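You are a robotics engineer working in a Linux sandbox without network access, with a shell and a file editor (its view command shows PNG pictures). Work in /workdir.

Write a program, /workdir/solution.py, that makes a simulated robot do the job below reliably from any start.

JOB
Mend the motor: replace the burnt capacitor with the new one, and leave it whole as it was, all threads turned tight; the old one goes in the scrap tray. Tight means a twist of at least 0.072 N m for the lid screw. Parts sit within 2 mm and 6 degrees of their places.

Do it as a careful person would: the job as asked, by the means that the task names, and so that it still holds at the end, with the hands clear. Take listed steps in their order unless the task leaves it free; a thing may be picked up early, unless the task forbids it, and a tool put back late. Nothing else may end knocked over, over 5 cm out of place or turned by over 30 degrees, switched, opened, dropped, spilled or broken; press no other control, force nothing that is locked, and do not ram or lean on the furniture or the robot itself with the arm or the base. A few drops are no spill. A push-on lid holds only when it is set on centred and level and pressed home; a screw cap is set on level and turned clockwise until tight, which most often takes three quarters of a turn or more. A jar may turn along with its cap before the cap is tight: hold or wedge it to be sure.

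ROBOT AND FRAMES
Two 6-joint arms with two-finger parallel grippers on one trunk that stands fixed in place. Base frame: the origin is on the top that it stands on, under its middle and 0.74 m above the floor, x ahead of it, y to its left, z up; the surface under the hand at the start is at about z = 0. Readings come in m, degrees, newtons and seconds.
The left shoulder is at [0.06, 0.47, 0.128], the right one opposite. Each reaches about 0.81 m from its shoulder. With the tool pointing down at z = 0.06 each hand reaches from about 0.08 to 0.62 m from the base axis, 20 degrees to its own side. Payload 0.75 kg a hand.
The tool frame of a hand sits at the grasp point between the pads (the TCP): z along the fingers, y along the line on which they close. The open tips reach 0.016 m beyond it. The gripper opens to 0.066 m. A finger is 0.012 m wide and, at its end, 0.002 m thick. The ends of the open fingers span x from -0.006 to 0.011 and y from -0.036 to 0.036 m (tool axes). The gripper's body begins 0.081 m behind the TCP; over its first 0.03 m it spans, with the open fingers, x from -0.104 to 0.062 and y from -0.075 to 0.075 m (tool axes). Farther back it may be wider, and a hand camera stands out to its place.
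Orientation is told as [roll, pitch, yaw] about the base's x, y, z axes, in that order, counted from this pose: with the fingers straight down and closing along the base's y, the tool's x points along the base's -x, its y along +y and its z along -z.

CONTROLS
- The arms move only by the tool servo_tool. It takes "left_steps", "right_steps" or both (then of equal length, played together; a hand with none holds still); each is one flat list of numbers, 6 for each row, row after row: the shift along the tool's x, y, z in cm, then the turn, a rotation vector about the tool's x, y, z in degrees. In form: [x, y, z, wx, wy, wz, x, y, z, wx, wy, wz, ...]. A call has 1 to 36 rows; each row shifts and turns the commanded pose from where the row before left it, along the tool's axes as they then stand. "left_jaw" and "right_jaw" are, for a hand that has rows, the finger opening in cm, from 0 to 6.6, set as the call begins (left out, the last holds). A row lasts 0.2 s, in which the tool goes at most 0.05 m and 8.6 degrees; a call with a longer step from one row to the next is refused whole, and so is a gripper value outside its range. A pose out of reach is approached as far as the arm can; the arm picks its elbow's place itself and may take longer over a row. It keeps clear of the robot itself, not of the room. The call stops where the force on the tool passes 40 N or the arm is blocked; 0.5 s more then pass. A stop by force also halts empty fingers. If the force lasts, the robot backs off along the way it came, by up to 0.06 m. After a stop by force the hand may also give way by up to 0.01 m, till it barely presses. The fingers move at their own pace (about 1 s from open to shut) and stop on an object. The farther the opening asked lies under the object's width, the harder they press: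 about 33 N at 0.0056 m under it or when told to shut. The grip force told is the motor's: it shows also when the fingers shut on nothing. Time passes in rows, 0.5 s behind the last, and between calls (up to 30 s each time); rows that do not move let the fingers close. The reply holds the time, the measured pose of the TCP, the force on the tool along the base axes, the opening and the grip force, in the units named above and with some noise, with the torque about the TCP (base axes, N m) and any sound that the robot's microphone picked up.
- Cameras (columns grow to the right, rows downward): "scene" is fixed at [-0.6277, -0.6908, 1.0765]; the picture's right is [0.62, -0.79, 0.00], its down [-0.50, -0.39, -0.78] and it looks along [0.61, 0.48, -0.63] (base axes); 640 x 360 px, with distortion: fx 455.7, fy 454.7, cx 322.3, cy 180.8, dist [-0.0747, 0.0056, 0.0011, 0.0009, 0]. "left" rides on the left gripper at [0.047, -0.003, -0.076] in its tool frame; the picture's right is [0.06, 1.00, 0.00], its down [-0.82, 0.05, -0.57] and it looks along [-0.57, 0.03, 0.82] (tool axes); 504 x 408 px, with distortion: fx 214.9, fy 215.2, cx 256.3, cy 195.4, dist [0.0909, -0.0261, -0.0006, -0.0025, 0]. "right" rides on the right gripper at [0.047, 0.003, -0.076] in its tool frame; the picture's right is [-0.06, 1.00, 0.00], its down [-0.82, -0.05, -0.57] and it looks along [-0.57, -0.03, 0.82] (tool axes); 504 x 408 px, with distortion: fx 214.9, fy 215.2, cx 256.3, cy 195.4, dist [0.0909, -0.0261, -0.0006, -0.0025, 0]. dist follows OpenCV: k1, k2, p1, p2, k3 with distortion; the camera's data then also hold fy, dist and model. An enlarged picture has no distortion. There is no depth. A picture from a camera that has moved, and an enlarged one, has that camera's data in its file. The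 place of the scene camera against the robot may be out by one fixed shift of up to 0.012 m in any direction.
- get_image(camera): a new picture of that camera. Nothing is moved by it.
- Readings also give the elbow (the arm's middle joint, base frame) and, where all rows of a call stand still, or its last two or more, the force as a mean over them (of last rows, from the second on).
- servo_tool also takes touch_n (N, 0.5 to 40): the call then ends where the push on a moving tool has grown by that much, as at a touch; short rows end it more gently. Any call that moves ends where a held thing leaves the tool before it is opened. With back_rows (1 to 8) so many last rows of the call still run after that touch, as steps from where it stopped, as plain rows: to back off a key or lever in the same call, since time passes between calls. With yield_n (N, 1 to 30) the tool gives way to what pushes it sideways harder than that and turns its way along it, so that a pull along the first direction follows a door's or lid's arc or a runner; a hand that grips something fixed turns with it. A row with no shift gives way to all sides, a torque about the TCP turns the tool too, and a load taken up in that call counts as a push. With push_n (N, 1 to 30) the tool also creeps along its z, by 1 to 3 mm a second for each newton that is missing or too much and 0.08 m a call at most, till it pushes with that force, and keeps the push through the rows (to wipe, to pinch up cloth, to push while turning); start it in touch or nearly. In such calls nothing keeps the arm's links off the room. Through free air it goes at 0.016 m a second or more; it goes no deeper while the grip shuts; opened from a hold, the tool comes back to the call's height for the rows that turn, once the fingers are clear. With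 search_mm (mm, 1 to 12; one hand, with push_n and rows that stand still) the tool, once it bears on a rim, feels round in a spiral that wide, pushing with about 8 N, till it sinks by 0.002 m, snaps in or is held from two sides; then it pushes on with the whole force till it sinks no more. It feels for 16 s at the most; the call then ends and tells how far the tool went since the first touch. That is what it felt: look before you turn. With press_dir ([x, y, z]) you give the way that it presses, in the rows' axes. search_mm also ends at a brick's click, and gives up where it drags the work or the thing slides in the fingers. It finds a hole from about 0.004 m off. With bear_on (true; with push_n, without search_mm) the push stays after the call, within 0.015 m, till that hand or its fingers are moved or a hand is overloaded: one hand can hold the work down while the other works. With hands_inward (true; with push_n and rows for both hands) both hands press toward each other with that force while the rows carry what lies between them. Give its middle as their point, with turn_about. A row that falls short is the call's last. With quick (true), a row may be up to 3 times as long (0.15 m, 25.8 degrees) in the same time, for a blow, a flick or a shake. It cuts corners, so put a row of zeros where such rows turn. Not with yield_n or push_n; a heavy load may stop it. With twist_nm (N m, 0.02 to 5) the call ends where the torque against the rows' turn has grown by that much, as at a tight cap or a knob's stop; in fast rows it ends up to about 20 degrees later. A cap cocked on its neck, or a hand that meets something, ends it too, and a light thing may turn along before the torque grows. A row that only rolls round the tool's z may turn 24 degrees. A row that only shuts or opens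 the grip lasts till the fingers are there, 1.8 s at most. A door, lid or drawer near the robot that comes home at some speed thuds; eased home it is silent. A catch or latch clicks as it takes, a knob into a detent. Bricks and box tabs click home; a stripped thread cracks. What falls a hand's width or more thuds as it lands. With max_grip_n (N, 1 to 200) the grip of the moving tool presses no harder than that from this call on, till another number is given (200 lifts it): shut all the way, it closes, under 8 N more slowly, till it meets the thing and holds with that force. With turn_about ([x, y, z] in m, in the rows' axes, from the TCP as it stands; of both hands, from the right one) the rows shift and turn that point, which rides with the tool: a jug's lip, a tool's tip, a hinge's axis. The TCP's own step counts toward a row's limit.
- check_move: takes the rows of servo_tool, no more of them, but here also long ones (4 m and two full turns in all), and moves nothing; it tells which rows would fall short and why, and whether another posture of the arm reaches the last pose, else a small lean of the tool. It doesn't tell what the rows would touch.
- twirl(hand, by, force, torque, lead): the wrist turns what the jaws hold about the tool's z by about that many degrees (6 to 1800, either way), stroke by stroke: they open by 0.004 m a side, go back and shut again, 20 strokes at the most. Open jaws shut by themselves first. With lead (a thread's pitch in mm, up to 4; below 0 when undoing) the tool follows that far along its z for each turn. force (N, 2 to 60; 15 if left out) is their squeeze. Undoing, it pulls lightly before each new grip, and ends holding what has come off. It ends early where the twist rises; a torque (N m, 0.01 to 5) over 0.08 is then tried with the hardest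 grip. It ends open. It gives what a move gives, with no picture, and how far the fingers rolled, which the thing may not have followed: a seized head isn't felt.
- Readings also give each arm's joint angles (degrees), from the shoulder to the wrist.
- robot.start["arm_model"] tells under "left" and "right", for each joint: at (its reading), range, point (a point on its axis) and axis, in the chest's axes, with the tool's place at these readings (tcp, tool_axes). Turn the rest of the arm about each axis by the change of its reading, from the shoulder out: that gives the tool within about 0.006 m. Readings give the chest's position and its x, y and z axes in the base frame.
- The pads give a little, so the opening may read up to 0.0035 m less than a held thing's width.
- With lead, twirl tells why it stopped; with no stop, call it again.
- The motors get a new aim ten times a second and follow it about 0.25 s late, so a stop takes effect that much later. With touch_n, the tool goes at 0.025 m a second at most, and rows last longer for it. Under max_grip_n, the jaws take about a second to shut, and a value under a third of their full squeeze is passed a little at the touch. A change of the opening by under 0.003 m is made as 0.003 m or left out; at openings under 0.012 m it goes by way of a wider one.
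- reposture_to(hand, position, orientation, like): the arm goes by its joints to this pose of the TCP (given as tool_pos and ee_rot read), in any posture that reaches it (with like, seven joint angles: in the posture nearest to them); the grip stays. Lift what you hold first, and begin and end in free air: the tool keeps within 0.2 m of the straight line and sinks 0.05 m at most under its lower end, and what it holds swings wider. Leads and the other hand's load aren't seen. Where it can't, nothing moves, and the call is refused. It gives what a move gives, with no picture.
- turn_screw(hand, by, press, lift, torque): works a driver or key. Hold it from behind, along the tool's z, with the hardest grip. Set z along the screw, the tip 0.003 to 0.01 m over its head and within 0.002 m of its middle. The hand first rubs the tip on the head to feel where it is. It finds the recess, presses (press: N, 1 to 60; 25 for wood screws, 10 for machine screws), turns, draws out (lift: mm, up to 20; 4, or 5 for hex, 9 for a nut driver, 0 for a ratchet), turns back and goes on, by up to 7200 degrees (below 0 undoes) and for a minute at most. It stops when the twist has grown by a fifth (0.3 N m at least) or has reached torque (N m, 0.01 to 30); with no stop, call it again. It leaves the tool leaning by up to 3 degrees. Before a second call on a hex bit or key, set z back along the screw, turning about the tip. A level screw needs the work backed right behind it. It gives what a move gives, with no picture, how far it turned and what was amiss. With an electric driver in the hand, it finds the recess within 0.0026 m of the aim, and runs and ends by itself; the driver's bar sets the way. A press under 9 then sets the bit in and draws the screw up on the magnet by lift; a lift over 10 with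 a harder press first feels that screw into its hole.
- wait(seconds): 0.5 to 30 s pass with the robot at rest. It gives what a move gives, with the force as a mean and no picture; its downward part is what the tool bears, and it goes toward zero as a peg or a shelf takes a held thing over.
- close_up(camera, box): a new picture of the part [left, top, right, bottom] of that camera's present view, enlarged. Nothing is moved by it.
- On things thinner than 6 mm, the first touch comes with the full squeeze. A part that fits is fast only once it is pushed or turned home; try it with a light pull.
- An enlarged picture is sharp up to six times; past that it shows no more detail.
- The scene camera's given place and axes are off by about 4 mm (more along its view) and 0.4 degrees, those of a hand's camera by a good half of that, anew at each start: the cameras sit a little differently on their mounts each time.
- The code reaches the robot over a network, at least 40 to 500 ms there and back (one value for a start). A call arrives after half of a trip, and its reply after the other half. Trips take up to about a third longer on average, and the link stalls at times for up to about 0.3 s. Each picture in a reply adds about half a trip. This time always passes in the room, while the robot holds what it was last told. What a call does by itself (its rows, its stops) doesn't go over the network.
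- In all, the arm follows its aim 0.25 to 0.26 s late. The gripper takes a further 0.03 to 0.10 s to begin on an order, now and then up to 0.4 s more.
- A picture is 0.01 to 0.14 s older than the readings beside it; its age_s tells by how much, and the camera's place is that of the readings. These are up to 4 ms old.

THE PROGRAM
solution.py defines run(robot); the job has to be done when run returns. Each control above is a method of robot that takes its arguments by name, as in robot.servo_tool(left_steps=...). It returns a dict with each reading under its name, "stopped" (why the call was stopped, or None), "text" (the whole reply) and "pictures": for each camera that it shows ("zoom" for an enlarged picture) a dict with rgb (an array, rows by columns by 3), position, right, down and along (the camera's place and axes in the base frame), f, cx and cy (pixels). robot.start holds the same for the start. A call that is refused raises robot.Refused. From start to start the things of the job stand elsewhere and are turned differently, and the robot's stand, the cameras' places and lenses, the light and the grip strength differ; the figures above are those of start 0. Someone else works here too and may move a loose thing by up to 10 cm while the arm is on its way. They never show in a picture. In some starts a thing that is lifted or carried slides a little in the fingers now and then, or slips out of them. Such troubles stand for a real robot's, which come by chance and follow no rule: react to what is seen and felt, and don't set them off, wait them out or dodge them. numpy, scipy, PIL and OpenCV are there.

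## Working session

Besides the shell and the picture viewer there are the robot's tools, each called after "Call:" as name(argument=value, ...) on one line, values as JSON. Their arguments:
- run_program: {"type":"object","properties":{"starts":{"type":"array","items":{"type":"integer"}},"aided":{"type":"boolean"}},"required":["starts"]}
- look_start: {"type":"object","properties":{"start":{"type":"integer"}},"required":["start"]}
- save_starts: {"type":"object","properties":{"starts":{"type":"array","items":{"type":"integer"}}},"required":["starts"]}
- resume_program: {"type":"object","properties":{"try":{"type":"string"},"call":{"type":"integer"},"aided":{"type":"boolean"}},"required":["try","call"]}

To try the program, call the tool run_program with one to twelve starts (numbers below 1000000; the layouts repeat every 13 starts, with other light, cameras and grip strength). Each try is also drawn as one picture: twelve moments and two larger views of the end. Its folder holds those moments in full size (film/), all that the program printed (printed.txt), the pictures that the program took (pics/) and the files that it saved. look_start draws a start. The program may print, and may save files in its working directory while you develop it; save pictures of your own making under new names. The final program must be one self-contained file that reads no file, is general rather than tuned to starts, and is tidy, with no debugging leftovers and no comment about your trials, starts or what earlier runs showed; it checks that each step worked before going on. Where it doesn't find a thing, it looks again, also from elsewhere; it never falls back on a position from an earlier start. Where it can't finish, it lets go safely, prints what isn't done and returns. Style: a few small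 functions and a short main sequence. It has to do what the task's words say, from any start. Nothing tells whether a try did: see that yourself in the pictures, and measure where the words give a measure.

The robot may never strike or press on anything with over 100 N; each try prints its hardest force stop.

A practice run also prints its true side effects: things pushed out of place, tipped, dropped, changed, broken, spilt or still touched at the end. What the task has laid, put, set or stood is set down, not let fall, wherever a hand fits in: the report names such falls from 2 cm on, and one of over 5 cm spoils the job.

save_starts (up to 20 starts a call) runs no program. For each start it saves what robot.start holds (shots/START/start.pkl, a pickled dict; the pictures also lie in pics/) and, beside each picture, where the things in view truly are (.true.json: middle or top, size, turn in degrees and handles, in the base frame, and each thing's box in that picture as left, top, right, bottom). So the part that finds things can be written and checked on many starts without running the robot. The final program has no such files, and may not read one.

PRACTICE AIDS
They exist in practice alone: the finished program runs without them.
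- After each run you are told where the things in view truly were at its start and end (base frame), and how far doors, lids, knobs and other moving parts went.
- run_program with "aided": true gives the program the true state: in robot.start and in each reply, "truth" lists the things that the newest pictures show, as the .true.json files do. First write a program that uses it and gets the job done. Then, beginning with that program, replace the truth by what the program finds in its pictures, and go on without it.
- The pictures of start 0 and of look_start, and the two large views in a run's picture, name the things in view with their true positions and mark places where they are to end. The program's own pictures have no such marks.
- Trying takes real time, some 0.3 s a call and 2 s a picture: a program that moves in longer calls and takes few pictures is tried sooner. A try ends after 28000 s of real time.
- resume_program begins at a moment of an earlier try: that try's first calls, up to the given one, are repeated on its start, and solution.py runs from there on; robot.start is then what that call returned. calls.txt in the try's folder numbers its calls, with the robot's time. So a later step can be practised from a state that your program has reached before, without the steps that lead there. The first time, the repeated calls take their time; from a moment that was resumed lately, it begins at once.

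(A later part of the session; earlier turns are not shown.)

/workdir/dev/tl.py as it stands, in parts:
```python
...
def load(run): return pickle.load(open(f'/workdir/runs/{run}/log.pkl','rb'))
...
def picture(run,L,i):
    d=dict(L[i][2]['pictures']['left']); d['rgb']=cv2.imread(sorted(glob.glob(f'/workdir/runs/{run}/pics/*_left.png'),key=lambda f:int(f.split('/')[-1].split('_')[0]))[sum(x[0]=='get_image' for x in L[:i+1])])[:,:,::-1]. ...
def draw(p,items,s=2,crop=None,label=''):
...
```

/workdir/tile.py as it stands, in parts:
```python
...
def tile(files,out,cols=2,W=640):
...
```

Call:
run_program(starts=[1000,1001,1002,1003,1004,1005,1006,1007,1008,1009,1010,1011], aided=false)

```text
start 1000: the program ran to its end; ended at 922 s after 492 calls; force stops 0; side effects: none; picture: runs/058_start1000/film.png
truly, at the start (base frame, m): terminal box lid middle [0.14, 0.1, 0.142], turned -90.0 degrees; new capacitor middle [0.156, -0.083, 0.034], turned -90.0 degrees; scrap top [0.069, 0.292, 0.004], turned -97.0 degrees; leaflet middle [0.363, 0.442, 0.133], turned -91.0 degrees; scrap tray middle [0.069, 0.292, 0.015], turned -97.0 degrees; returned motor middle [0.14, 0.092, 0.072], turned -90.0 degrees
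truly, at the end (base frame, m): terminal box lid middle [0.14, 0.101, 0.142], turned -90.0 degrees; lid screw middle [0.14, 0.054, 0.149], turned -34.0 degrees; burnt capacitor middle [0.096, 0.304, 0.014], turned -94.0 degrees; scrap top [0.069, 0.292, 0.004], turned -97.0 degrees; returned motor middle [0.14, 0.092, 0.072], turned -90.0 degrees; stubby screwdriver middle [0.033, -0.117, 0.017], turned 49.0 degrees; scrap tray middle [0.069, 0.292, 0.015], turned -97.0 degrees
A lid screw bears 0.101 N m.
A lid screw bears 0.079 N m.

start 1001: the program ran to its end; ended at 839 s after 455 calls; force stops 0; side effects: none; picture: runs/058_start1001/film.png
truly, at the start (base frame, m): terminal box lid middle [0.14, 0.05, 0.142], turned -90.0 degrees; new capacitor middle [0.156, -0.133, 0.034], turned -90.0 degrees; scrap top [0.147, 0.255, 0.004], turned -58.0 degrees; leaflet middle [0.39, 0.266, 0.133], turned -102.0 degrees; scrap tray middle [0.147, 0.255, 0.015], turned -58.0 degrees; returned motor middle [0.14, 0.042, 0.072], turned -90.0 degrees
truly, at the end (base frame, m): terminal box lid middle [0.14, 0.05, 0.142], turned -90.0 degrees; lid screw middle [0.14, 0.004, 0.149], turned -44.0 degrees; burnt capacitor middle [0.17, 0.26, 0.014], turned -83.0 degrees; scrap top [0.147, 0.255, 0.004], turned -58.0 degrees; returned motor middle [0.14, 0.042, 0.072], turned -90.0 degrees; stubby screwdriver middle [0.062, -0.128, 0.017], turned 71.0 degrees; scrap tray middle [0.147, 0.255, 0.015], turned -58.0 degrees; leaflet middle [0.39, 0.266, 0.133], turned -102.0 degrees
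A lid screw bears 0.084 N m.
tighten_screw: the fingers missed a screw; trying again
A lid screw bears 0.078 N m.

start 1002: the program ran to its end; ended at 755 s after 491 calls; force stops 0; side effects: none; picture: runs/058_start1002/film.png
truly, at the start (base frame, m): terminal box lid middle [0.14, 0.1, 0.142], turned -90.0 degrees; new capacitor middle [0.156, -0.083, 0.034], turned -90.0 degrees; scrap top [0.2, 0.377, 0.004], turned -113.0 degrees; leaflet middle [0.405, 0.369, 0.133], turned -90.0 degrees; scrap tray middle [0.2, 0.377, 0.015], turned -113.0 degrees; returned motor middle [0.14, 0.092, 0.072], turned -90.0 degrees
truly, at the end (base frame, m): terminal box lid middle [0.14, 0.1, 0.142], turned -90.0 degrees; lid screw middle [0.14, 0.054, 0.149], turned -138.0 degrees; burnt capacitor middle [0.226, 0.383, 0.014], turned -91.0 degrees; scrap top [0.2, 0.377, 0.004], turned -113.0 degrees; returned motor middle [0.14, 0.092, 0.072], turned -90.0 degrees; stubby screwdriver middle [0.064, -0.149, 0.017], turned 89.0 degrees; scrap tray middle [0.2, 0.377, 0.015], turned -113.0 degrees
A lid screw bears 0.086 N m.
A lid screw bears 0.082 N m.

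start 1003: the program ran to its end; ended at 726 s after 509 calls; force stops 1, the hardest at 42 N; side effects: none; picture: runs/058_start1003/film.png
truly, at the start (base frame, m): terminal box lid middle [0.14, 0.1, 0.142], turned -90.0 degrees; new capacitor middle [0.156, -0.083, 0.034], turned -90.0 degrees; scrap top [0.09, 0.293, 0.004], turned -81.0 degrees; leaflet middle [0.378, 0.391, 0.133], turned -103.0 degrees; scrap tray middle [0.09, 0.293, 0.015], turned -81.0 degrees; returned motor middle [0.14, 0.092, 0.072], turned -90.0 degrees
truly, at the end (base frame, m): terminal box lid middle [0.14, 0.1, 0.142], turned -90.0 degrees; lid screw middle [0.14, 0.054, 0.149], turned -47.0 degrees; scrap top [0.09, 0.293, 0.004], turned -81.0 degrees; returned motor middle [0.14, 0.092, 0.072], turned -90.0 degrees; stubby screwdriver middle [0.011, -0.123, 0.017], turned 67.0 degrees; scrap tray middle [0.09, 0.293, 0.015], turned -81.0 degrees
A lid screw bears 0.087 N m.
A lid screw bears 0.078 N m.

start 1004: the program ran to its end; ended at 880 s after 546 calls; force stops 0; side effects: none; picture: runs/058_start1004/film.png
truly, at the start (base frame, m): terminal box lid middle [0.14, 0.1, 0.142], turned -90.0 degrees; new capacitor middle [0.156, -0.083, 0.034], turned -90.0 degrees; scrap top [0.273, 0.29, 0.004], turned -59.0 degrees; leaflet middle [0.469, 0.287, 0.133], turned -89.0 degrees; scrap tray middle [0.273, 0.29, 0.015], turned -59.0 degrees
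truly, at the end (base frame, m): terminal box lid middle [0.14, 0.101, 0.142], turned -90.0 degrees; lid screw middle [0.14, 0.054, 0.149], turned -47.0 degrees; burnt capacitor middle [0.251, 0.302, 0.014], turned -90.0 degrees; returned motor middle [0.14, 0.092, 0.072], turned -90.0 degrees; scrap tray middle [0.273, 0.29, 0.015], turned -59.0 degrees; leaflet middle [0.469, 0.287, 0.133], turned -89.0 degrees
A lid screw bears 0.075 N m.
A lid screw bears 0.079 N m.

start 1005: the program ran to its end; ended at 766 s after 552 calls; force stops 0; side effects: none; picture: runs/058_start1005/film.png
truly, at the start (base frame, m): terminal box lid middle [0.14, 0.05, 0.142], turned -90.0 degrees; new capacitor middle [0.156, -0.133, 0.034], turned -90.0 degrees; scrap top [0.12, 0.258, 0.004], turned -49.0 degrees; leaflet middle [0.429, 0.317, 0.133], turned -76.0 degrees; scrap tray middle [0.12, 0.258, 0.015], turned -49.0 degrees; returned motor middle [0.14, 0.042, 0.072], turned -90.0 degrees
truly, at the end (base frame, m): terminal box lid middle [0.14, 0.05, 0.142], turned -90.0 degrees; lid screw middle [0.14, 0.004, 0.149], turned -107.0 degrees; burnt capacitor middle [0.144, 0.264, 0.014], turned -91.0 degrees; scrap top [0.12, 0.258, 0.004], turned -49.0 degrees; returned motor middle [0.14, 0.042, 0.072], turned -90.0 degrees; stubby screwdriver middle [0.058, -0.123, 0.017], turned 85.0 degrees; scrap tray middle [0.12, 0.258, 0.015], turned -49.0 degrees
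tighten_screw: a part slipped out of the fingers; trying again
A lid screw bears 0.082 N m.
A lid screw bears 0.084 N m.

start 1006: the program ran to its end; ended at 760 s after 451 calls; force stops 0; side effects: none; picture: runs/058_start1006/film.png
truly, at the start (base frame, m): terminal box lid middle [0.14, 0.1, 0.142], turned -90.0 degrees; new capacitor middle [0.156, -0.083, 0.034], turned -90.0 degrees; scrap top [0.037, 0.287, 0.004], turned -117.0 degrees; leaflet middle [0.334, 0.425, 0.133], turned -88.0 degrees; returned motor middle [0.14, 0.092, 0.072], turned -90.0 degrees; scrap tray middle [0.037, 0.287, 0.015], turned -117.0 degrees
truly, at the end (base frame, m): terminal box lid middle [0.14, 0.101, 0.142], turned -90.0 degrees; lid screw middle [0.14, 0.054, 0.149], turned -57.0 degrees; burnt capacitor middle [0.068, 0.296, 0.014], turned -92.0 degrees; scrap top [0.037, 0.287, 0.004], turned -117.0 degrees; returned motor middle [0.14, 0.092, 0.072], turned -90.0 degrees; stubby screwdriver middle [-0.041, -0.114, 0.017], turned 88.0 degrees; scrap tray middle [0.037, 0.287, 0.015], turned -117.0 degrees
A lid screw bears 0.080 N m.
A lid screw bears 0.083 N m.

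start 1007: the program ran to its end; ended at 784 s after 520 calls; force stops 0; side effects: none; picture: runs/058_start1007/film.png
truly, at the start (base frame, m): terminal box lid middle [0.14, 0.1, 0.142], turned -90.0 degrees; new capacitor middle [0.156, -0.083, 0.034], turned -90.0 degrees; scrap top [0.194, 0.303, 0.004], turned -80.0 degrees; leaflet middle [0.417, 0.333, 0.133], turned -94.0 degrees; scrap tray middle [0.194, 0.303, 0.015], turned -80.0 degrees; returned motor middle [0.14, 0.092, 0.072], turned -90.0 degrees
truly, at the end (base frame, m): terminal box lid middle [0.14, 0.101, 0.142], turned -90.0 degrees; lid screw middle [0.14, 0.054, 0.149], turned -49.0 degrees; burnt capacitor middle [0.167, 0.311, 0.014], turned -91.0 degrees; scrap top [0.194, 0.303, 0.004], turned -80.0 degrees; returned motor middle [0.14, 0.092, 0.072], turned -90.0 degrees; stubby screwdriver middle [0.031, -0.157, 0.017], turned 110.0 degrees; scrap tray middle [0.194, 0.303, 0.015], turned -80.0 degrees; leaflet middle [0.417, 0.333, 0.133], turned -94.0 degrees
A lid screw bears 0.090 N m.
A lid screw bears 0.079 N m.

start 1008: the program ran to its end; ended at 900 s after 586 calls; force stops 0; side effects: none; picture: runs/058_start1008/film.png
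truly, at the start (base frame, m): terminal box lid middle [0.14, 0.1, 0.142], turned -90.0 degrees; new capacitor middle [0.156, -0.083, 0.034], turned -90.0 degrees; scrap top [0.209, 0.351, 0.004], turned -100.0 degrees; leaflet middle [0.436, 0.286, 0.133], turned -82.0 degrees; scrap tray middle [0.209, 0.351, 0.015], turned -100.0 degrees; returned motor middle [0.14, 0.092, 0.072], turned -90.0 degrees
truly, at the end (base frame, m): terminal box lid middle [0.14, 0.101, 0.142], turned -90.0 degrees; lid screw middle [0.14, 0.054, 0.149], turned -59.0 degrees; burnt capacitor middle [0.237, 0.359, 0.014], turned -94.0 degrees; scrap top [0.209, 0.351, 0.004], turned -100.0 degrees; returned motor middle [0.14, 0.092, 0.072], turned -90.0 degrees; stubby screwdriver middle [0.05, -0.101, 0.017], turned 84.0 degrees; scrap tray middle [0.209, 0.351, 0.015], turned -100.0 degrees; leaflet middle [0.436, 0.286, 0.133], turned -82.0 degrees
A lid screw bears 0.098 N m.
tighten_screw: a lid screw is not tight; trying again
A lid screw bears 0.103 N m.

start 1009: the program ran to its end; ended at 806 s after 478 calls; force stops 0; side effects: none; picture: runs/058_start1009/film.png
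truly, at the start (base frame, m): terminal box lid middle [0.14, 0.1, 0.142], turned -90.0 degrees; new capacitor middle [0.156, -0.083, 0.034], turned -90.0 degrees; scrap top [0.176, 0.309, 0.004], turned -87.0 degrees; leaflet middle [0.364, 0.444, 0.133], turned -94.0 degrees; scrap tray middle [0.176, 0.309, 0.015], turned -87.0 degrees
truly, at the end (base frame, m): terminal box lid middle [0.14, 0.101, 0.142], turned -90.0 degrees; lid screw middle [0.14, 0.054, 0.149], turned -32.0 degrees; burnt capacitor middle [0.203, 0.318, 0.014], turned -88.0 degrees; scrap top [0.176, 0.309, 0.004], turned -87.0 degrees; returned motor middle [0.14, 0.092, 0.072], turned -90.0 degrees; stubby screwdriver middle [-0.021, -0.127, 0.017], turned 93.0 degrees; scrap tray middle [0.176, 0.309, 0.015], turned -87.0 degrees
A lid screw bears 0.090 N m.
A lid screw bears 0.078 N m.

start 1010: the program ran to its end; ended at 873 s after 476 calls; force stops 0; side effects: none; picture: runs/058_start1010/film.png
truly, at the start (base frame, m): terminal box lid middle [0.14, 0.1, 0.142], turned -90.0 degrees; new capacitor middle [0.156, -0.083, 0.034], turned -90.0 degrees; scrap top [0.261, 0.341, 0.004], turned -82.0 degrees; leaflet middle [0.461, 0.28, 0.133], turned -84.0 degrees; scrap tray middle [0.261, 0.341, 0.015], turned -82.0 degrees
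truly, at the end (base frame, m): terminal box lid middle [0.14, 0.101, 0.142], turned -90.0 degrees; lid screw middle [0.14, 0.054, 0.149], turned -47.0 degrees; returned motor middle [0.14, 0.092, 0.072], turned -90.0 degrees; stubby screwdriver middle [-0.027, -0.136, 0.017], turned 91.0 degrees; scrap tray middle [0.261, 0.341, 0.015], turned -82.0 degrees; leaflet middle [0.461, 0.28, 0.133], turned -84.0 degrees
A lid screw bears 0.092 N m.
A lid screw bears 0.087 N m.

start 1011: the program ran to its end; ended at 743 s after 516 calls; force stops 0; side effects: none; picture: runs/058_start1011/film.png
truly, at the start (base frame, m): terminal box lid middle [0.14, 0.05, 0.142], turned -90.0 degrees; new capacitor middle [0.156, -0.133, 0.034], turned -90.0 degrees; scrap top [0.141, 0.243, 0.004], turned -90.0 degrees; leaflet middle [0.355, 0.374, 0.133], turned -87.0 degrees; scrap tray middle [0.141, 0.243, 0.015], turned -90.0 degrees
truly, at the end (base frame, m): terminal box lid middle [0.14, 0.051, 0.142], turned -90.0 degrees; lid screw middle [0.14, 0.004, 0.149], turned -98.0 degrees; burnt capacitor middle [0.117, 0.252, 0.014], turned -90.0 degrees; scrap top [0.141, 0.243, 0.004], turned -90.0 degrees; returned motor middle [0.14, 0.042, 0.072], turned -90.0 degrees; stubby screwdriver middle [0.025, -0.15, 0.017], turned 100.0 degrees; scrap tray middle [0.141, 0.243, 0.015], turned -90.0 degrees
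A lid screw bears 0.105 N m.
A lid screw bears 0.096 N m.
```

```bash
cd /workdir; md5sum solution.py; cat tile.py; head -12 runs/058_start1008/calls.txt | cut -c1-220; for d in runs/058_*; do echo $d $(ls $d/pics/*_left.png | wc -l) $(ls $d/pics/*_left.png | sed 's/.*pics.//;s/_left.png//' | tail -14); done; cat runs/058_start1008/pics/004_left.json; ls runs/058_start1008/film
```

```text
304f0b3f8a42b012f9f41a58da61c1b1  solution.py
import sys,cv2,numpy as np
def tile(files,out,cols=2,W=640):
    ims=[]
    for f in files:
        im=cv2.imread(f) if isinstance(f,str) else f
        s=W/im.shape[1]; im=cv2.resize(im,None,fx=s,fy=s,interpolation=cv2.INTER_AREA if s<1 else cv2.INTER_CUBIC)[:,:W]
        if isinstance(f,str): cv2.putText(im,f.split('/')[-1],(5,18),0,0.55,(0,255,255),1)
        ims.append(im)
    rows=[]
    for i in range(0,len(ims),cols):
        r=ims[i:i+cols]; H=max(x.shape[0] for x in r)
        r=[np.pad(x,((0,H-x.shape[0]),(0,W-x.shape[1]),(0,0))) for x in r]+[np.zeros((H,W,3),np.uint8)]*(cols-len(r))
        rows.append(np.hstack(r))
    cv2.imwrite(out,np.vstack(rows))
if __name__=='__main__':
    tile(sys.argv[3:],'v/a.png',int(sys.argv[1]),int(sys.argv[2]))
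1 4.1 s servo_tool
2 5.3 s wait
3 5.4 s get_image
4 7.5 s servo_tool
5 8.7 s wait
6 8.8 s get_image
7 10.5 s servo_tool
8 11.4 s servo_tool
9 12.6 s wait
10 12.8 s get_image
11 14.6 s servo_tool
12 15.8 s wait
runs/058_start1000 36 208 226 240 260 263 268 273 288 290 295 298 333 337 433
runs/058_start1001 36 204 223 243 246 250 256 272 274 279 282 296 300 393 429
runs/058_start1002 35 219 225 249 280 283 287 292 306 308 313 317 351 355 449
runs/058_start1003 35 206 212 242 276 279 283 289 303 305 311 314 364 368 461
runs/058_start1004 37 253 271 286 322 325 329 334 347 349 354 357 410 414 509
runs/058_start1005 36 210 228 261 264 268 273 287 289 294 298 312 316 410 500
runs/058_start1006 35 206 211 232 252 255 260 265 280 282 287 290 306 310 410
runs/058_start1007 35 217 223 242 275 278 282 288 306 308 314 317 350 354 453
runs/058_start1008 36 221 250 273 276 280 286 299 301 307 310 343 347 450 562
runs/058_start1009 34 200 206 224 277 280 284 289 303 305 311 314 339 343 438
runs/058_start1010 35 209 215 233 256 259 263 269 285 287 292 295 322 326 438
runs/058_start1011 35 202 207 228 266 269 273 279 295 297 303 306 361 365 464
{"position": [0.1572, 0.1946, 0.3913], "right": [0.9979, 0.0638, -0.0007], "down": [0.0533, -0.827, 0.5597], "along": [0.0352, -0.5586, -0.8287], "f": 214.9, "cx": 256.3, "cy": 195.4, "fy": 215.2, "dist": [0.0909, -0.0261, -0.0006, -0.0025, 0], "model": "radial", "age_s": 0.03}00_0s.png
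01_33s.png
02_77s.png
03_106s.png
04_148s.png
05_208s.png
06_289s.png
07_416s.png
08_578s.png
09_678s.png
10_793s.png
11_900s.png
```

```bash
cd /workdir && tail -150 runs/058_start1008/calls.txt | cut -c1-110 | awk '{print}' | head -160 | cut -c1-90 | uniq -f3 -c | head -70
```

```text
     72 437 688.5 s servo_tool
      1 509 811.4 s wait
      1 510 811.6 s get_image
     76 511 815.3 s servo_tool
```

```bash
cd /workdir && cat > dev/final.py <<'E'
import sys,glob,json,cv2,numpy as np
sys.path.insert(0,'/workdir'); from tile import tile
def lab(im,t): im=im.copy(); cv2.putText(im,t,(4,16),0,0.5,(0,255,255),1); return im
T,C,S=[],[],[]
for d in sorted(glob.glob('/workdir/runs/%s_*'%sys.argv[1])):
    F=sorted(glob.glob(d+'/pics/*_left.png')); I=[cv2.imread(f) for f in F]; P=np.array([json.load(open(f[:-3]+'json'))['position'] for f in F]); n=d[-4:]
    red=[np.mean((i[...,2]>1.8*i[...,1].astype(float)+10)&(i[...,2]>1.8*i[...,0].astype(float))) for i in I]
    k=int(np.argmax(red)); T.append(lab(I[k][60:360,100:400],n+' '+F[k][-12:-9]))
    def yel(i): i=i[60:330,150:360].astype(float); return np.sum((i[...,2]>2*i[...,0]+30)&(i[...,1]>1.6*i[...,0]+20)&(i[...,1]>.6*i[...,2]))
    ks=[j for j in range(k+1,len(F)) if P[j,2]>0.28 and abs(P[j,0]-.14)<.02 and P[j,1]>0.09 and yel(I[j])>60]
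    j=ks[-1]; C.append(lab(cv2.resize(I[j][110:270,176:336],None,fx=2,fy=2,interpolation=cv2.INTER_CUBIC),n+' '+F[j][-12:-9]))
    e=cv2.imread(sorted(glob.glob(d+'/film/*'))[-1]); S.append(lab(e,n))
tile(T,'/workdir/v/a.png',4,280); tile(C,'/workdir/v/b.png',4,300); print(S[0].shape); tile(S,'/workdir/v/c.png',3,480)
E
python3 dev/final.py 058; sed -n '450,586p' runs/058_start1008/calls.txt | awk '{printf "%s:%.1f ", $1, $2-p; p=$2} END{print ""}'
```

```text
(400, 640, 3)
450:722.0 451:3.1 452:2.5 453:2.9 454:2.3 455:3.4 456:2.7 457:3.0 458:2.5 459:3.0 460:2.1 461:3.3 462:2.6 463:2.4 464:2.7 465:1.3 466:2.5 467:0.8 468:0.9 469:0.9 470:0.9 471:0.9 472:0.8 473:0.9 474:1.1 475:0.9 476:1.1 477:0.8 478:0.9 479:1.1 480:0.9 481:0.8 482:0.9 483:1.3 484:3.2 485:1.2 486:2.3 487:0.9 488:0.9 489:0.9 490:0.9 491:0.8 492:0.9 493:0.9 494:0.9 495:1.1 496:0.9 497:0.8 498:0.9 499:0.9 500:0.9 501:0.9 502:0.8 503:1.3 504:2.0 505:1.9 506:1.6 507:1.4 508:0.9 509:1.1 510:0.2 511:3.7 512:1.1 513:1.5 514:1.3 515:0.9 516:0.9 517:0.9 518:0.9 519:0.8 520:0.9 521:1.5 522:2.4 523:2.6 524:1.2 525:2.5 526:0.9 527:0.9 528:1.0 529:0.9 530:0.9 531:0.9 532:0.9 533:0.9 534:0.8 535:0.9 536:0.9 537:0.9 538:0.9 539:0.9 540:0.8 541:0.9 542:1.3 543:2.5 544:1.3 545:2.3 546:0.9 547:0.8 548:0.9 549:0.9 550:0.9 551:0.9 552:0.8 553:0.9 554:0.9 555:0.9 556:0.9 557:0.9 558:0.9 559:0.8 560:0.9 561:0.9 562:1.3 563:2.5 564:1.3 565:2.3 566:0.9 567:0.9 568:0.8 569:0.9 570:0.9 571:0.9 572:0.9 573:0.9 574:0.8 575:0.9 576:0.9 577:0.9 578:0.9 579:0.8 580:0.9 581:0.9 582:1.3 583:1.9 584:1.9 585:1.6 586:1.3 
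```

View /workdir/v/a.png

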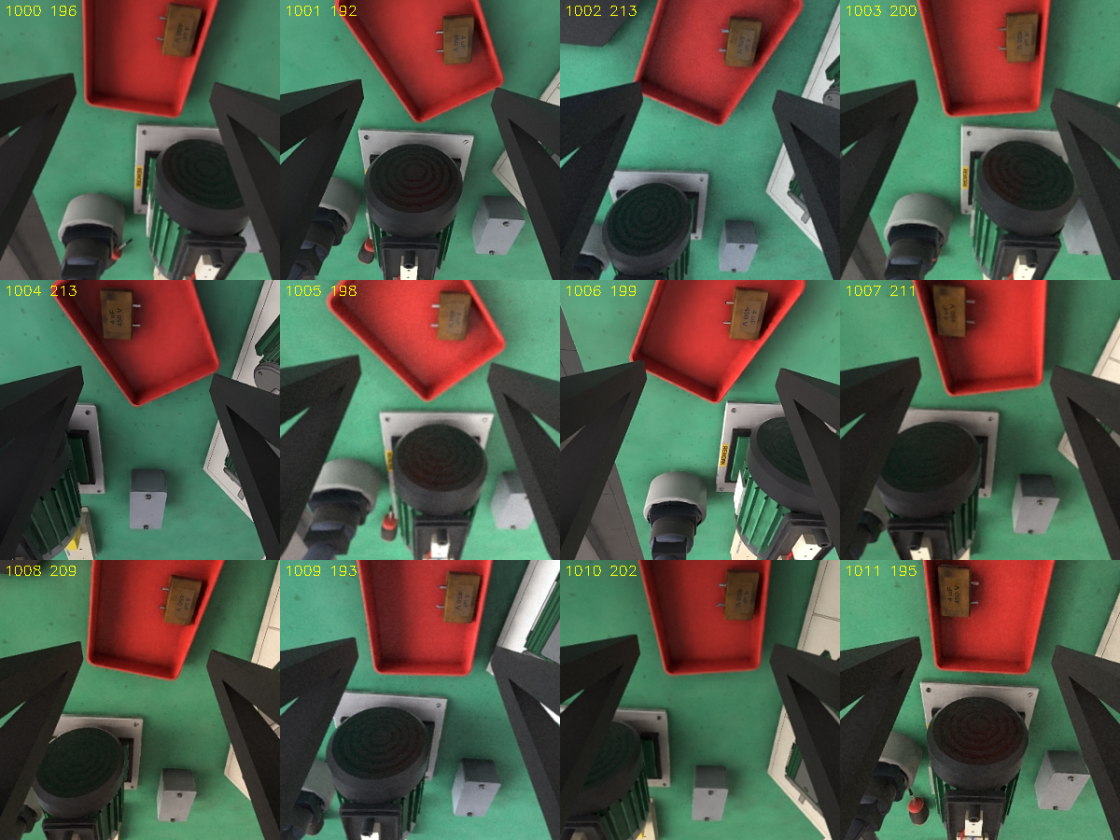

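View /workdir/v/b.png

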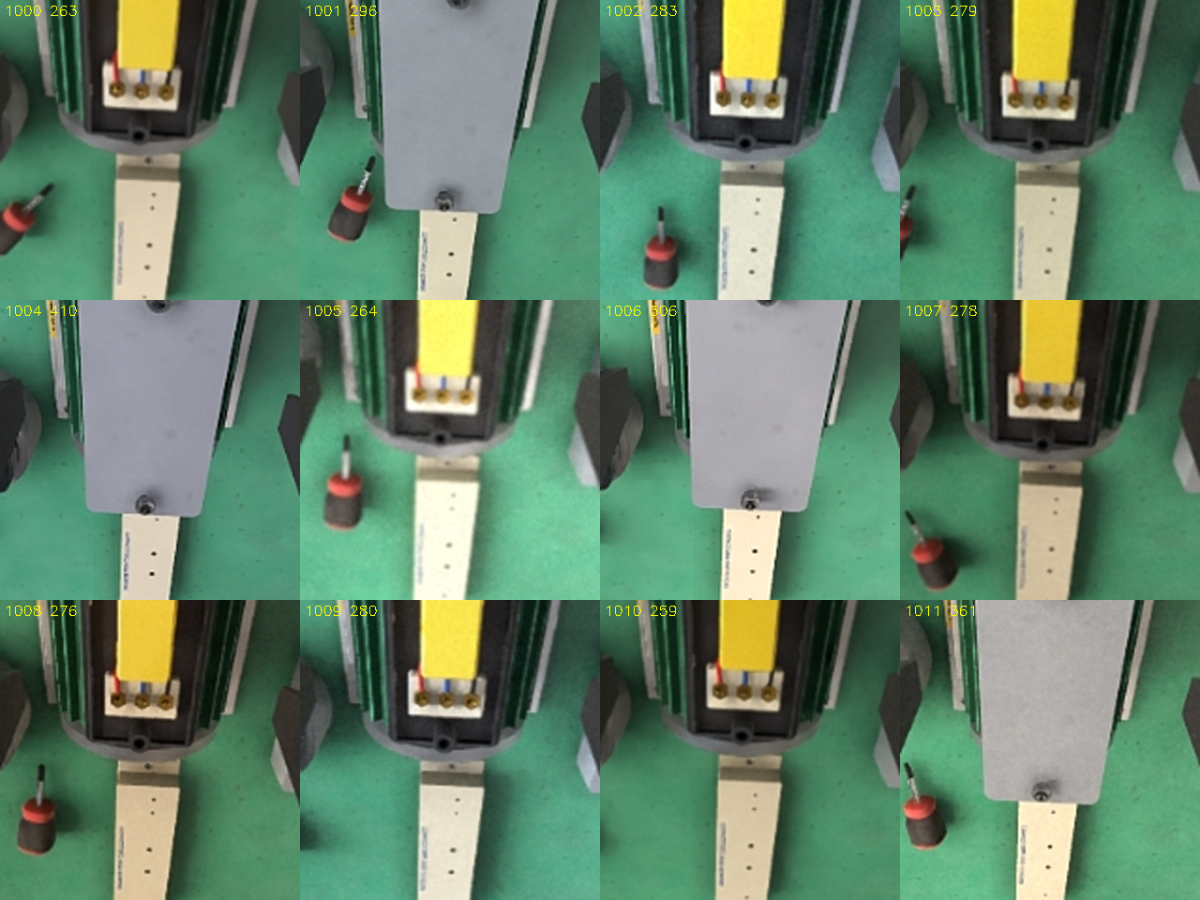

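```bash
cd /workdir && python3 - <<'E'
import sys,glob,json,cv2,numpy as np
sys.path.insert(0,'/workdir'); from tile import tile
def lab(im,t): im=im.copy(); cv2.putText(im,t,(4,16),0,0.5,(0,255,255),1); return im
C,S=[],[]
for d in sorted(glob.glob('/workdir/runs/058_*')):
    F=sorted(glob.glob(d+'/pics/*_left.png')); I=[cv2.imread(f) for f in F]; P=np.array([json.load(open(f[:-3]+'json'))['position'] for f in F]); n=d[-4:]
    def yel(i): i=i[40:200,200:320].astype(float); return np.sum((i[...,2]>1.8*i[...,0])&(i[...,1]>1.6*i[...,0])&(i[...,1]>.7*i[...,2])&(i[...,2]>120))
    j=[j for j in range(len(F)) if P[j,2]>0.28 and abs(P[j,0]-.14)<.02 and yel(I[j])>600][-1]
    C.append(lab(cv2.resize(I[j][20:200,166:346],None,fx=2,fy=2,interpolation=cv2.INTER_CUBIC),n+' '+F[j][-12:-9]))
    S.append(lab(cv2.imread(d+'/film.png')[620:980,0:640][90:330,130:450],n))
tile(C,'v/b.png',4,280); tile(S,'v/c.png',4,320)
E
```

```text
(no output)
```

View /workdir/v/b.png

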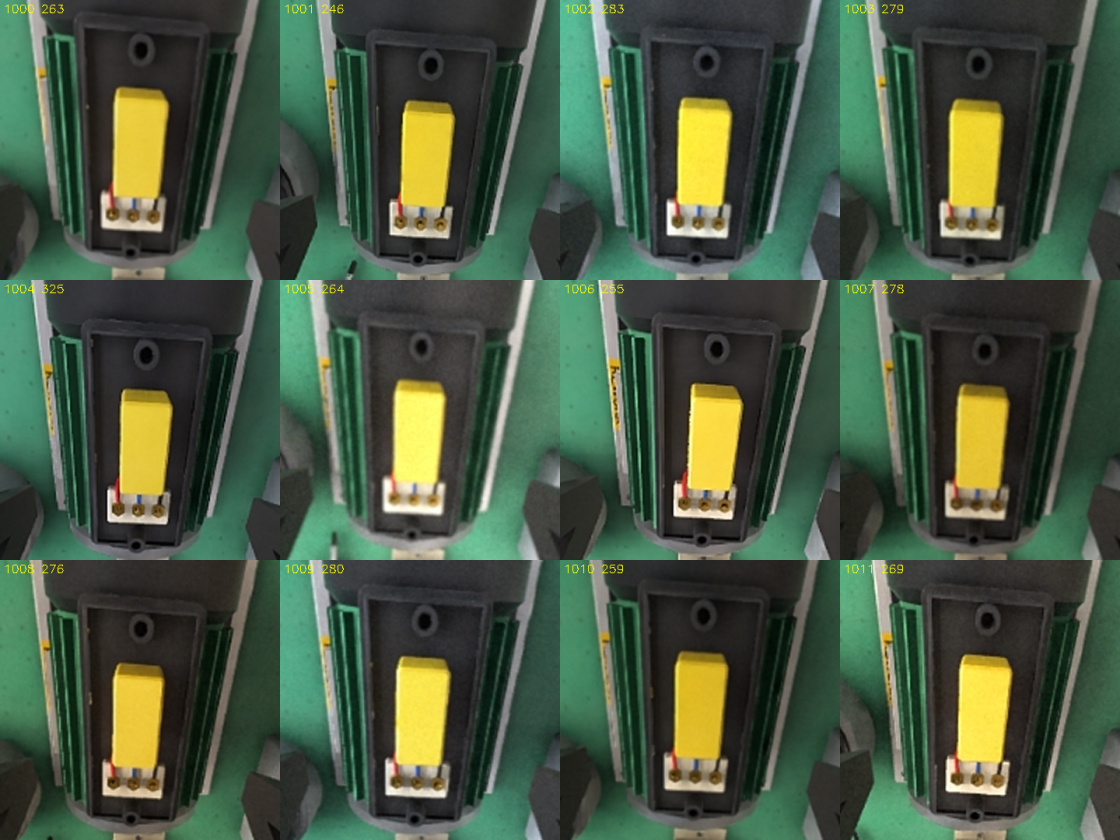

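View /workdir/v/c.png

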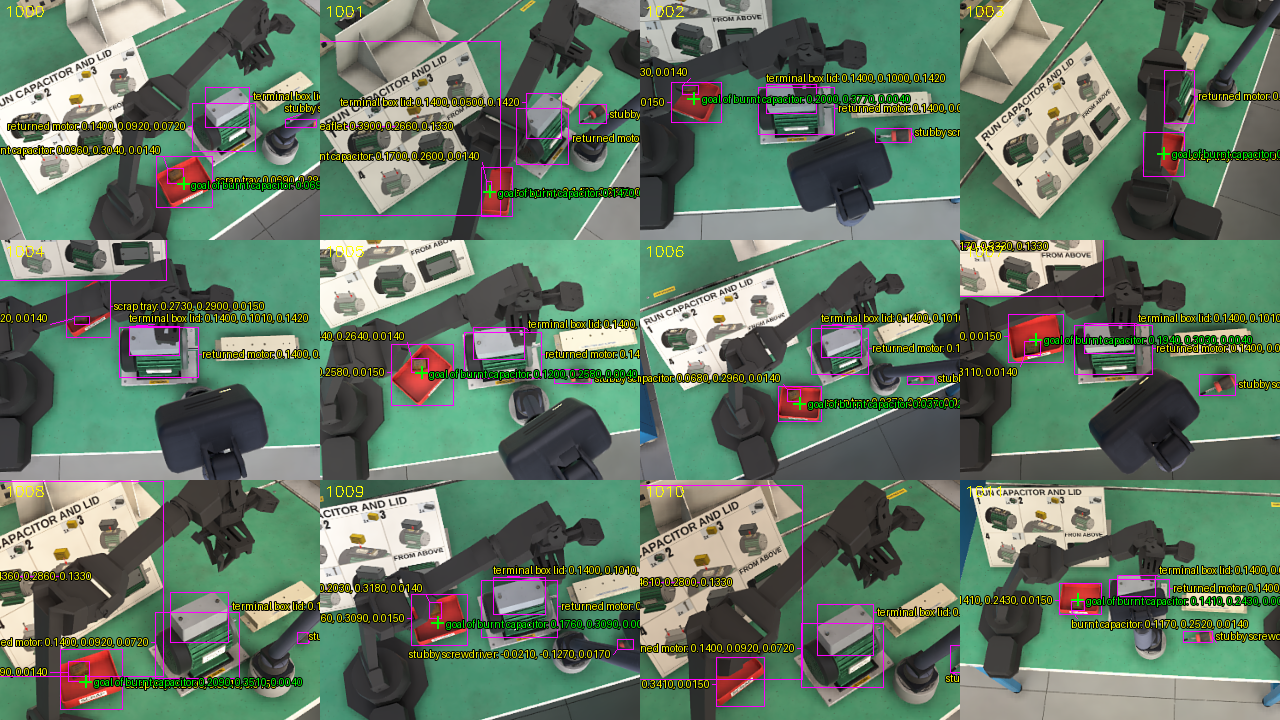

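```bash
cd /workdir && cp solution.py v/final_058.py && cat > solution.py <<'E'
def run(robot):
    robot.servo_tool(left_steps=[3, 0, 0, 0, 0, 0] * 3)
    robot.wait(seconds=0.5)
    robot.get_image(camera="left")
E
for d in runs/058_*; do echo $d $(tail -1 $d/calls.txt); done
```

```text
runs/058_start1000 492 921.7 s servo_tool
runs/058_start1001 455 838.3 s servo_tool
runs/058_start1002 491 754.5 s servo_tool
runs/058_start1003 509 726.2 s servo_tool
runs/058_start1004 546 879.5 s servo_tool
runs/058_start1005 552 765.7 s servo_tool
runs/058_start1006 451 759.8 s servo_tool
runs/058_start1007 520 783.5 s servo_tool
runs/058_start1008 586 900.0 s servo_tool
runs/058_start1009 478 806.1 s servo_tool
runs/058_start1010 476 873.1 s servo_tool
runs/058_start1011 516 743.2 s servo_tool
```

Call:
resume_program(try="058_start1005", call=552)

```text
start 1005: the program ran to its end; ended at 768 s after 3 calls; force stops 0; side effects: none; picture: runs/059_start1005/film.png
truly, at the start (base frame, m): terminal box lid middle [0.14, 0.05, 0.142], turned -90.0 degrees; new capacitor middle [0.156, -0.133, 0.034], turned -90.0 degrees; scrap top [0.12, 0.258, 0.004], turned -49.0 degrees; leaflet middle [0.429, 0.317, 0.133], turned -76.0 degrees; scrap tray middle [0.12, 0.258, 0.015], turned -49.0 degrees; returned motor middle [0.14, 0.042, 0.072], turned -90.0 degrees
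truly, at the end (base frame, m): terminal box lid middle [0.14, 0.05, 0.142], turned -90.0 degrees; lid screw middle [0.14, 0.096, 0.149], turned -63.0 degrees; lid screw middle [0.14, 0.004, 0.149], turned -107.0 degrees; burnt capacitor middle [0.144, 0.264, 0.014], turned -91.0 degrees; scrap top [0.12, 0.258, 0.004], turned -49.0 degrees; returned motor middle [0.14, 0.042, 0.072], turned -90.0 degrees; scrap tray middle [0.12, 0.258, 0.015], turned -49.0 degrees; stubby screwdriver middle [0.058, -0.123, 0.017], turned 85.0 degrees; leaflet middle [0.429, 0.317, 0.133], turned -76.0 degrees
```

Call:
resume_program(try="058_start1000", call=492)

```text
start 1000: the program ran to its end; ended at 926 s after 3 calls; force stops 0; side effects: none; picture: runs/060_start1000/film.png
truly, at the start (base frame, m): terminal box lid middle [0.14, 0.1, 0.142], turned -90.0 degrees; new capacitor middle [0.156, -0.083, 0.034], turned -90.0 degrees; scrap top [0.069, 0.292, 0.004], turned -97.0 degrees; leaflet middle [0.363, 0.442, 0.133], turned -91.0 degrees; scrap tray middle [0.069, 0.292, 0.015], turned -97.0 degrees; returned motor middle [0.14, 0.092, 0.072], turned -90.0 degrees
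truly, at the end (base frame, m): terminal box lid middle [0.14, 0.101, 0.142], turned -90.0 degrees; lid screw middle [0.14, 0.146, 0.149], turned -52.0 degrees; lid screw middle [0.14, 0.054, 0.149], turned -34.0 degrees; burnt capacitor middle [0.096, 0.304, 0.014], turned -94.0 degrees; scrap top [0.069, 0.292, 0.004], turned -97.0 degrees; returned motor middle [0.14, 0.092, 0.072], turned -90.0 degrees; scrap tray middle [0.069, 0.292, 0.015], turned -97.0 degrees; stubby screwdriver middle [0.033, -0.117, 0.017], turned 49.0 degrees; leaflet middle [0.363, 0.442, 0.133], turned -91.0 degrees
```

Call:
resume_program(try="058_start1001", call=455)

```text
start 1001: the program ran to its end; ended at 842 s after 3 calls; force stops 0; side effects: none; picture: runs/061_start1001/film.png
truly, at the start (base frame, m): terminal box lid middle [0.14, 0.05, 0.142], turned -90.0 degrees; new capacitor middle [0.156, -0.133, 0.034], turned -90.0 degrees; scrap top [0.147, 0.255, 0.004], turned -58.0 degrees; leaflet middle [0.39, 0.266, 0.133], turned -102.0 degrees; scrap tray middle [0.147, 0.255, 0.015], turned -58.0 degrees; returned motor middle [0.14, 0.042, 0.072], turned -90.0 degrees
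truly, at the end (base frame, m): terminal box lid middle [0.14, 0.05, 0.142], turned -90.0 degrees; lid screw middle [0.14, 0.096, 0.149], turned -40.0 degrees; lid screw middle [0.14, 0.004, 0.149], turned -44.0 degrees; burnt capacitor middle [0.17, 0.26, 0.014], turned -83.0 degrees; scrap top [0.147, 0.255, 0.004], turned -58.0 degrees; returned motor middle [0.14, 0.042, 0.072], turned -90.0 degrees; scrap tray middle [0.147, 0.255, 0.015], turned -58.0 degrees; leaflet middle [0.39, 0.266, 0.133], turned -102.0 degrees; stubby screwdriver middle [0.062, -0.128, 0.017], turned 71.0 degrees
```

Call:
resume_program(try="058_start1002", call=491)

```text
start 1002: the program ran to its end; ended at 757 s after 3 calls; force stops 0; side effects: none; picture: runs/062_start1002/film.png
truly, at the start (base frame, m): terminal box lid middle [0.14, 0.1, 0.142], turned -90.0 degrees; new capacitor middle [0.156, -0.083, 0.034], turned -90.0 degrees; scrap top [0.2, 0.377, 0.004], turned -113.0 degrees; leaflet middle [0.405, 0.369, 0.133], turned -90.0 degrees; scrap tray middle [0.2, 0.377, 0.015], turned -113.0 degrees; returned motor middle [0.14, 0.092, 0.072], turned -90.0 degrees
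truly, at the end (base frame, m): terminal box lid middle [0.14, 0.1, 0.142], turned -90.0 degrees; lid screw middle [0.14, 0.146, 0.149], turned -52.0 degrees; lid screw middle [0.14, 0.054, 0.149], turned -138.0 degrees; burnt capacitor middle [0.226, 0.383, 0.014], turned -91.0 degrees; scrap top [0.2, 0.377, 0.004], turned -113.0 degrees; returned motor middle [0.14, 0.092, 0.072], turned -90.0 degrees; scrap tray middle [0.2, 0.377, 0.015], turned -113.0 degrees; leaflet middle [0.405, 0.369, 0.133], turned -90.0 degrees; stubby screwdriver middle [0.064, -0.149, 0.017], turned 89.0 degrees
```

Call:
resume_program(try="058_start1003", call=509)

```text
start 1003: the program ran to its end; ended at 729 s after 3 calls; force stops 1, the hardest at 42 N; side effects: none; picture: runs/063_start1003/film.png
truly, at the start (base frame, m): terminal box lid middle [0.14, 0.1, 0.142], turned -90.0 degrees; new capacitor middle [0.156, -0.083, 0.034], turned -90.0 degrees; scrap top [0.09, 0.293, 0.004], turned -81.0 degrees; leaflet middle [0.378, 0.391, 0.133], turned -103.0 degrees; scrap tray middle [0.09, 0.293, 0.015], turned -81.0 degrees; returned motor middle [0.14, 0.092, 0.072], turned -90.0 degrees
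truly, at the end (base frame, m): terminal box lid middle [0.14, 0.1, 0.142], turned -90.0 degrees; lid screw middle [0.14, 0.146, 0.149], turned -55.0 degrees; lid screw middle [0.14, 0.054, 0.149], turned -47.0 degrees; scrap top [0.09, 0.293, 0.004], turned -81.0 degrees; returned motor middle [0.14, 0.092, 0.072], turned -90.0 degrees; scrap tray middle [0.09, 0.293, 0.015], turned -81.0 degrees; leaflet middle [0.378, 0.391, 0.133], turned -103.0 degrees
```

Call:
resume_program(try="058_start1004", call=546)

```text
start 1004: the program ran to its end; ended at 883 s after 3 calls; force stops 0; side effects: none; picture: runs/064_start1004/film.png
truly, at the start (base frame, m): terminal box lid middle [0.14, 0.1, 0.142], turned -90.0 degrees; new capacitor middle [0.156, -0.083, 0.034], turned -90.0 degrees; scrap top [0.273, 0.29, 0.004], turned -59.0 degrees; leaflet middle [0.469, 0.287, 0.133], turned -89.0 degrees; scrap tray middle [0.273, 0.29, 0.015], turned -59.0 degrees
truly, at the end (base frame, m): terminal box lid middle [0.14, 0.101, 0.142], turned -90.0 degrees; lid screw middle [0.14, 0.146, 0.149], turned -46.0 degrees; lid screw middle [0.14, 0.054, 0.149], turned -47.0 degrees; burnt capacitor middle [0.251, 0.302, 0.014], turned -90.0 degrees; returned motor middle [0.14, 0.092, 0.072], turned -90.0 degrees; scrap tray middle [0.273, 0.29, 0.015], turned -59.0 degrees; leaflet middle [0.469, 0.287, 0.133], turned -89.0 degrees
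```

Call:
resume_program(try="058_start1006", call=451)

```text
start 1006: the program ran to its end; ended at 763 s after 3 calls; force stops 0; side effects: none; picture: runs/065_start1006/film.png
truly, at the start (base frame, m): terminal box lid middle [0.14, 0.1, 0.142], turned -90.0 degrees; new capacitor middle [0.156, -0.083, 0.034], turned -90.0 degrees; scrap top [0.037, 0.287, 0.004], turned -117.0 degrees; leaflet middle [0.334, 0.425, 0.133], turned -88.0 degrees; returned motor middle [0.14, 0.092, 0.072], turned -90.0 degrees; scrap tray middle [0.037, 0.287, 0.015], turned -117.0 degrees
truly, at the end (base frame, m): terminal box lid middle [0.14, 0.101, 0.142], turned -90.0 degrees; lid screw middle [0.14, 0.146, 0.149], turned -46.0 degrees; lid screw middle [0.14, 0.054, 0.149], turned -57.0 degrees; burnt capacitor middle [0.068, 0.296, 0.014], turned -92.0 degrees; scrap top [0.037, 0.287, 0.004], turned -117.0 degrees; returned motor middle [0.14, 0.092, 0.072], turned -90.0 degrees; scrap tray middle [0.037, 0.287, 0.015], turned -117.0 degrees; leaflet middle [0.334, 0.425, 0.133], turned -88.0 degrees; stubby screwdriver middle [-0.041, -0.114, 0.017], turned 88.0 degrees
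```

Call:
resume_program(try="058_start1007", call=520)

```text
start 1007: the program ran to its end; ended at 786 s after 3 calls; force stops 0; side effects: none; picture: runs/066_start1007/film.png
truly, at the start (base frame, m): terminal box lid middle [0.14, 0.1, 0.142], turned -90.0 degrees; new capacitor middle [0.156, -0.083, 0.034], turned -90.0 degrees; scrap top [0.194, 0.303, 0.004], turned -80.0 degrees; leaflet middle [0.417, 0.333, 0.133], turned -94.0 degrees; scrap tray middle [0.194, 0.303, 0.015], turned -80.0 degrees; returned motor middle [0.14, 0.092, 0.072], turned -90.0 degrees
truly, at the end (base frame, m): terminal box lid middle [0.14, 0.101, 0.142], turned -90.0 degrees; lid screw middle [0.14, 0.146, 0.149], turned -57.0 degrees; lid screw middle [0.14, 0.054, 0.149], turned -49.0 degrees; burnt capacitor middle [0.167, 0.311, 0.014], turned -91.0 degrees; scrap top [0.194, 0.303, 0.004], turned -80.0 degrees; returned motor middle [0.14, 0.092, 0.072], turned -90.0 degrees; scrap tray middle [0.194, 0.303, 0.015], turned -80.0 degrees; leaflet middle [0.417, 0.333, 0.133], turned -94.0 degrees; stubby screwdriver middle [0.031, -0.157, 0.017], turned 110.0 degrees
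```

Call:
resume_program(try="058_start1008", call=586)

```text
start 1008: the program ran to its end; ended at 903 s after 3 calls; force stops 0; side effects: none; picture: runs/067_start1008/film.png
truly, at the start (base frame, m): terminal box lid middle [0.14, 0.1, 0.142], turned -90.0 degrees; new capacitor middle [0.156, -0.083, 0.034], turned -90.0 degrees; scrap top [0.209, 0.351, 0.004], turned -100.0 degrees; leaflet middle [0.436, 0.286, 0.133], turned -82.0 degrees; scrap tray middle [0.209, 0.351, 0.015], turned -100.0 degrees; returned motor middle [0.14, 0.092, 0.072], turned -90.0 degrees
truly, at the end (base frame, m): terminal box lid middle [0.14, 0.101, 0.142], turned -90.0 degrees; lid screw middle [0.14, 0.146, 0.149], turned -63.0 degrees; lid screw middle [0.14, 0.054, 0.149], turned -59.0 degrees; burnt capacitor middle [0.237, 0.359, 0.014], turned -94.0 degrees; scrap top [0.209, 0.351, 0.004], turned -100.0 degrees; returned motor middle [0.14, 0.092, 0.072], turned -90.0 degrees; scrap tray middle [0.209, 0.351, 0.015], turned -100.0 degrees; leaflet middle [0.436, 0.286, 0.133], turned -82.0 degrees; stubby screwdriver middle [0.05, -0.101, 0.017], turned 84.0 degrees
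```

Call:
resume_program(try="058_start1009", call=478)

```text
start 1009: the program ran to its end; ended at 809 s after 3 calls; force stops 0; side effects: none; picture: runs/068_start1009/film.png
truly, at the start (base frame, m): terminal box lid middle [0.14, 0.1, 0.142], turned -90.0 degrees; new capacitor middle [0.156, -0.083, 0.034], turned -90.0 degrees; scrap top [0.176, 0.309, 0.004], turned -87.0 degrees; leaflet middle [0.364, 0.444, 0.133], turned -94.0 degrees; scrap tray middle [0.176, 0.309, 0.015], turned -87.0 degrees
truly, at the end (base frame, m): terminal box lid middle [0.14, 0.101, 0.142], turned -90.0 degrees; lid screw middle [0.14, 0.146, 0.149], turned -49.0 degrees; lid screw middle [0.14, 0.054, 0.149], turned -32.0 degrees; burnt capacitor middle [0.203, 0.318, 0.014], turned -88.0 degrees; scrap top [0.176, 0.309, 0.004], turned -87.0 degrees; returned motor middle [0.14, 0.092, 0.072], turned -90.0 degrees; scrap tray middle [0.176, 0.309, 0.015], turned -87.0 degrees; stubby screwdriver middle [-0.021, -0.127, 0.017], turned 93.0 degrees; leaflet middle [0.364, 0.444, 0.133], turned -94.0 degrees
```

Call:
resume_program(try="058_start1010", call=476)

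```text
start 1010: the program ran to its end; ended at 877 s after 3 calls; force stops 0; side effects: none; picture: runs/069_start1010/film.png
truly, at the start (base frame, m): terminal box lid middle [0.14, 0.1, 0.142], turned -90.0 degrees; new capacitor middle [0.156, -0.083, 0.034], turned -90.0 degrees; scrap top [0.261, 0.341, 0.004], turned -82.0 degrees; leaflet middle [0.461, 0.28, 0.133], turned -84.0 degrees; scrap tray middle [0.261, 0.341, 0.015], turned -82.0 degrees
truly, at the end (base frame, m): terminal box lid middle [0.14, 0.101, 0.142], turned -90.0 degrees; lid screw middle [0.14, 0.146, 0.149], turned -48.0 degrees; lid screw middle [0.14, 0.054, 0.149], turned -47.0 degrees; burnt capacitor middle [0.286, 0.35, 0.014], turned -87.0 degrees; scrap top [0.261, 0.341, 0.004], turned -82.0 degrees; returned motor middle [0.14, 0.092, 0.072], turned -90.0 degrees; scrap tray middle [0.261, 0.341, 0.015], turned -82.0 degrees; leaflet middle [0.461, 0.28, 0.133], turned -84.0 degrees; stubby screwdriver middle [-0.027, -0.136, 0.017], turned 91.0 degrees
```

Call:
resume_program(try="058_start1011", call=516)

```text
start 1011: the program ran to its end; ended at 746 s after 3 calls; force stops 0; side effects: none; picture: runs/070_start1011/film.png
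truly, at the start (base frame, m): terminal box lid middle [0.14, 0.05, 0.142], turned -90.0 degrees; new capacitor middle [0.156, -0.133, 0.034], turned -90.0 degrees; scrap top [0.141, 0.243, 0.004], turned -90.0 degrees; leaflet middle [0.355, 0.374, 0.133], turned -87.0 degrees; scrap tray middle [0.141, 0.243, 0.015], turned -90.0 degrees
truly, at the end (base frame, m): terminal box lid middle [0.14, 0.051, 0.142], turned -90.0 degrees; lid screw middle [0.14, 0.096, 0.149], turned -55.0 degrees; lid screw middle [0.14, 0.004, 0.149], turned -98.0 degrees; burnt capacitor middle [0.117, 0.252, 0.014], turned -90.0 degrees; scrap top [0.141, 0.243, 0.004], turned -90.0 degrees; returned motor middle [0.14, 0.042, 0.072], turned -90.0 degrees; scrap tray middle [0.141, 0.243, 0.015], turned -90.0 degrees; stubby screwdriver middle [0.025, -0.15, 0.017], turned 100.0 degrees; leaflet middle [0.355, 0.374, 0.133], turned -87.0 degrees
```

```bash
cd /workdir && cp v/final_058.py solution.py && md5sum solution.py runs/058_start1000/solution.py
```

```text
304f0b3f8a42b012f9f41a58da61c1b1  solution.py
304f0b3f8a42b012f9f41a58da61c1b1  runs/058_start1000/solution.py
```

```bash
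cd /workdir && cmp solution.py runs/058_start1011/solution.py && echo "solution.py is the file that ran batch 058" && python3 -c "import solution; print(solution.run)" && grep -h bears runs/058_*/printed.txt | awk '{print $5}' | sort | sed -n '1p;$p' && grep -hc bears runs/058_*/printed.txt | tr '\n' ' ' && grep -v bears runs/058_*/printed.txt
```

```text
solution.py is the file that ran batch 058
<function run at 0x7f16e7e55800>
0.075
0.105
2 2 2 2 2 2 2 2 2 2 2 2 runs/058_start1001/printed.txt:tighten_screw: the fingers missed a screw; trying again
runs/058_start1005/printed.txt:tighten_screw: a part slipped out of the fingers; trying again
runs/058_start1008/printed.txt:tighten_screw: a lid screw is not tight; trying again
```

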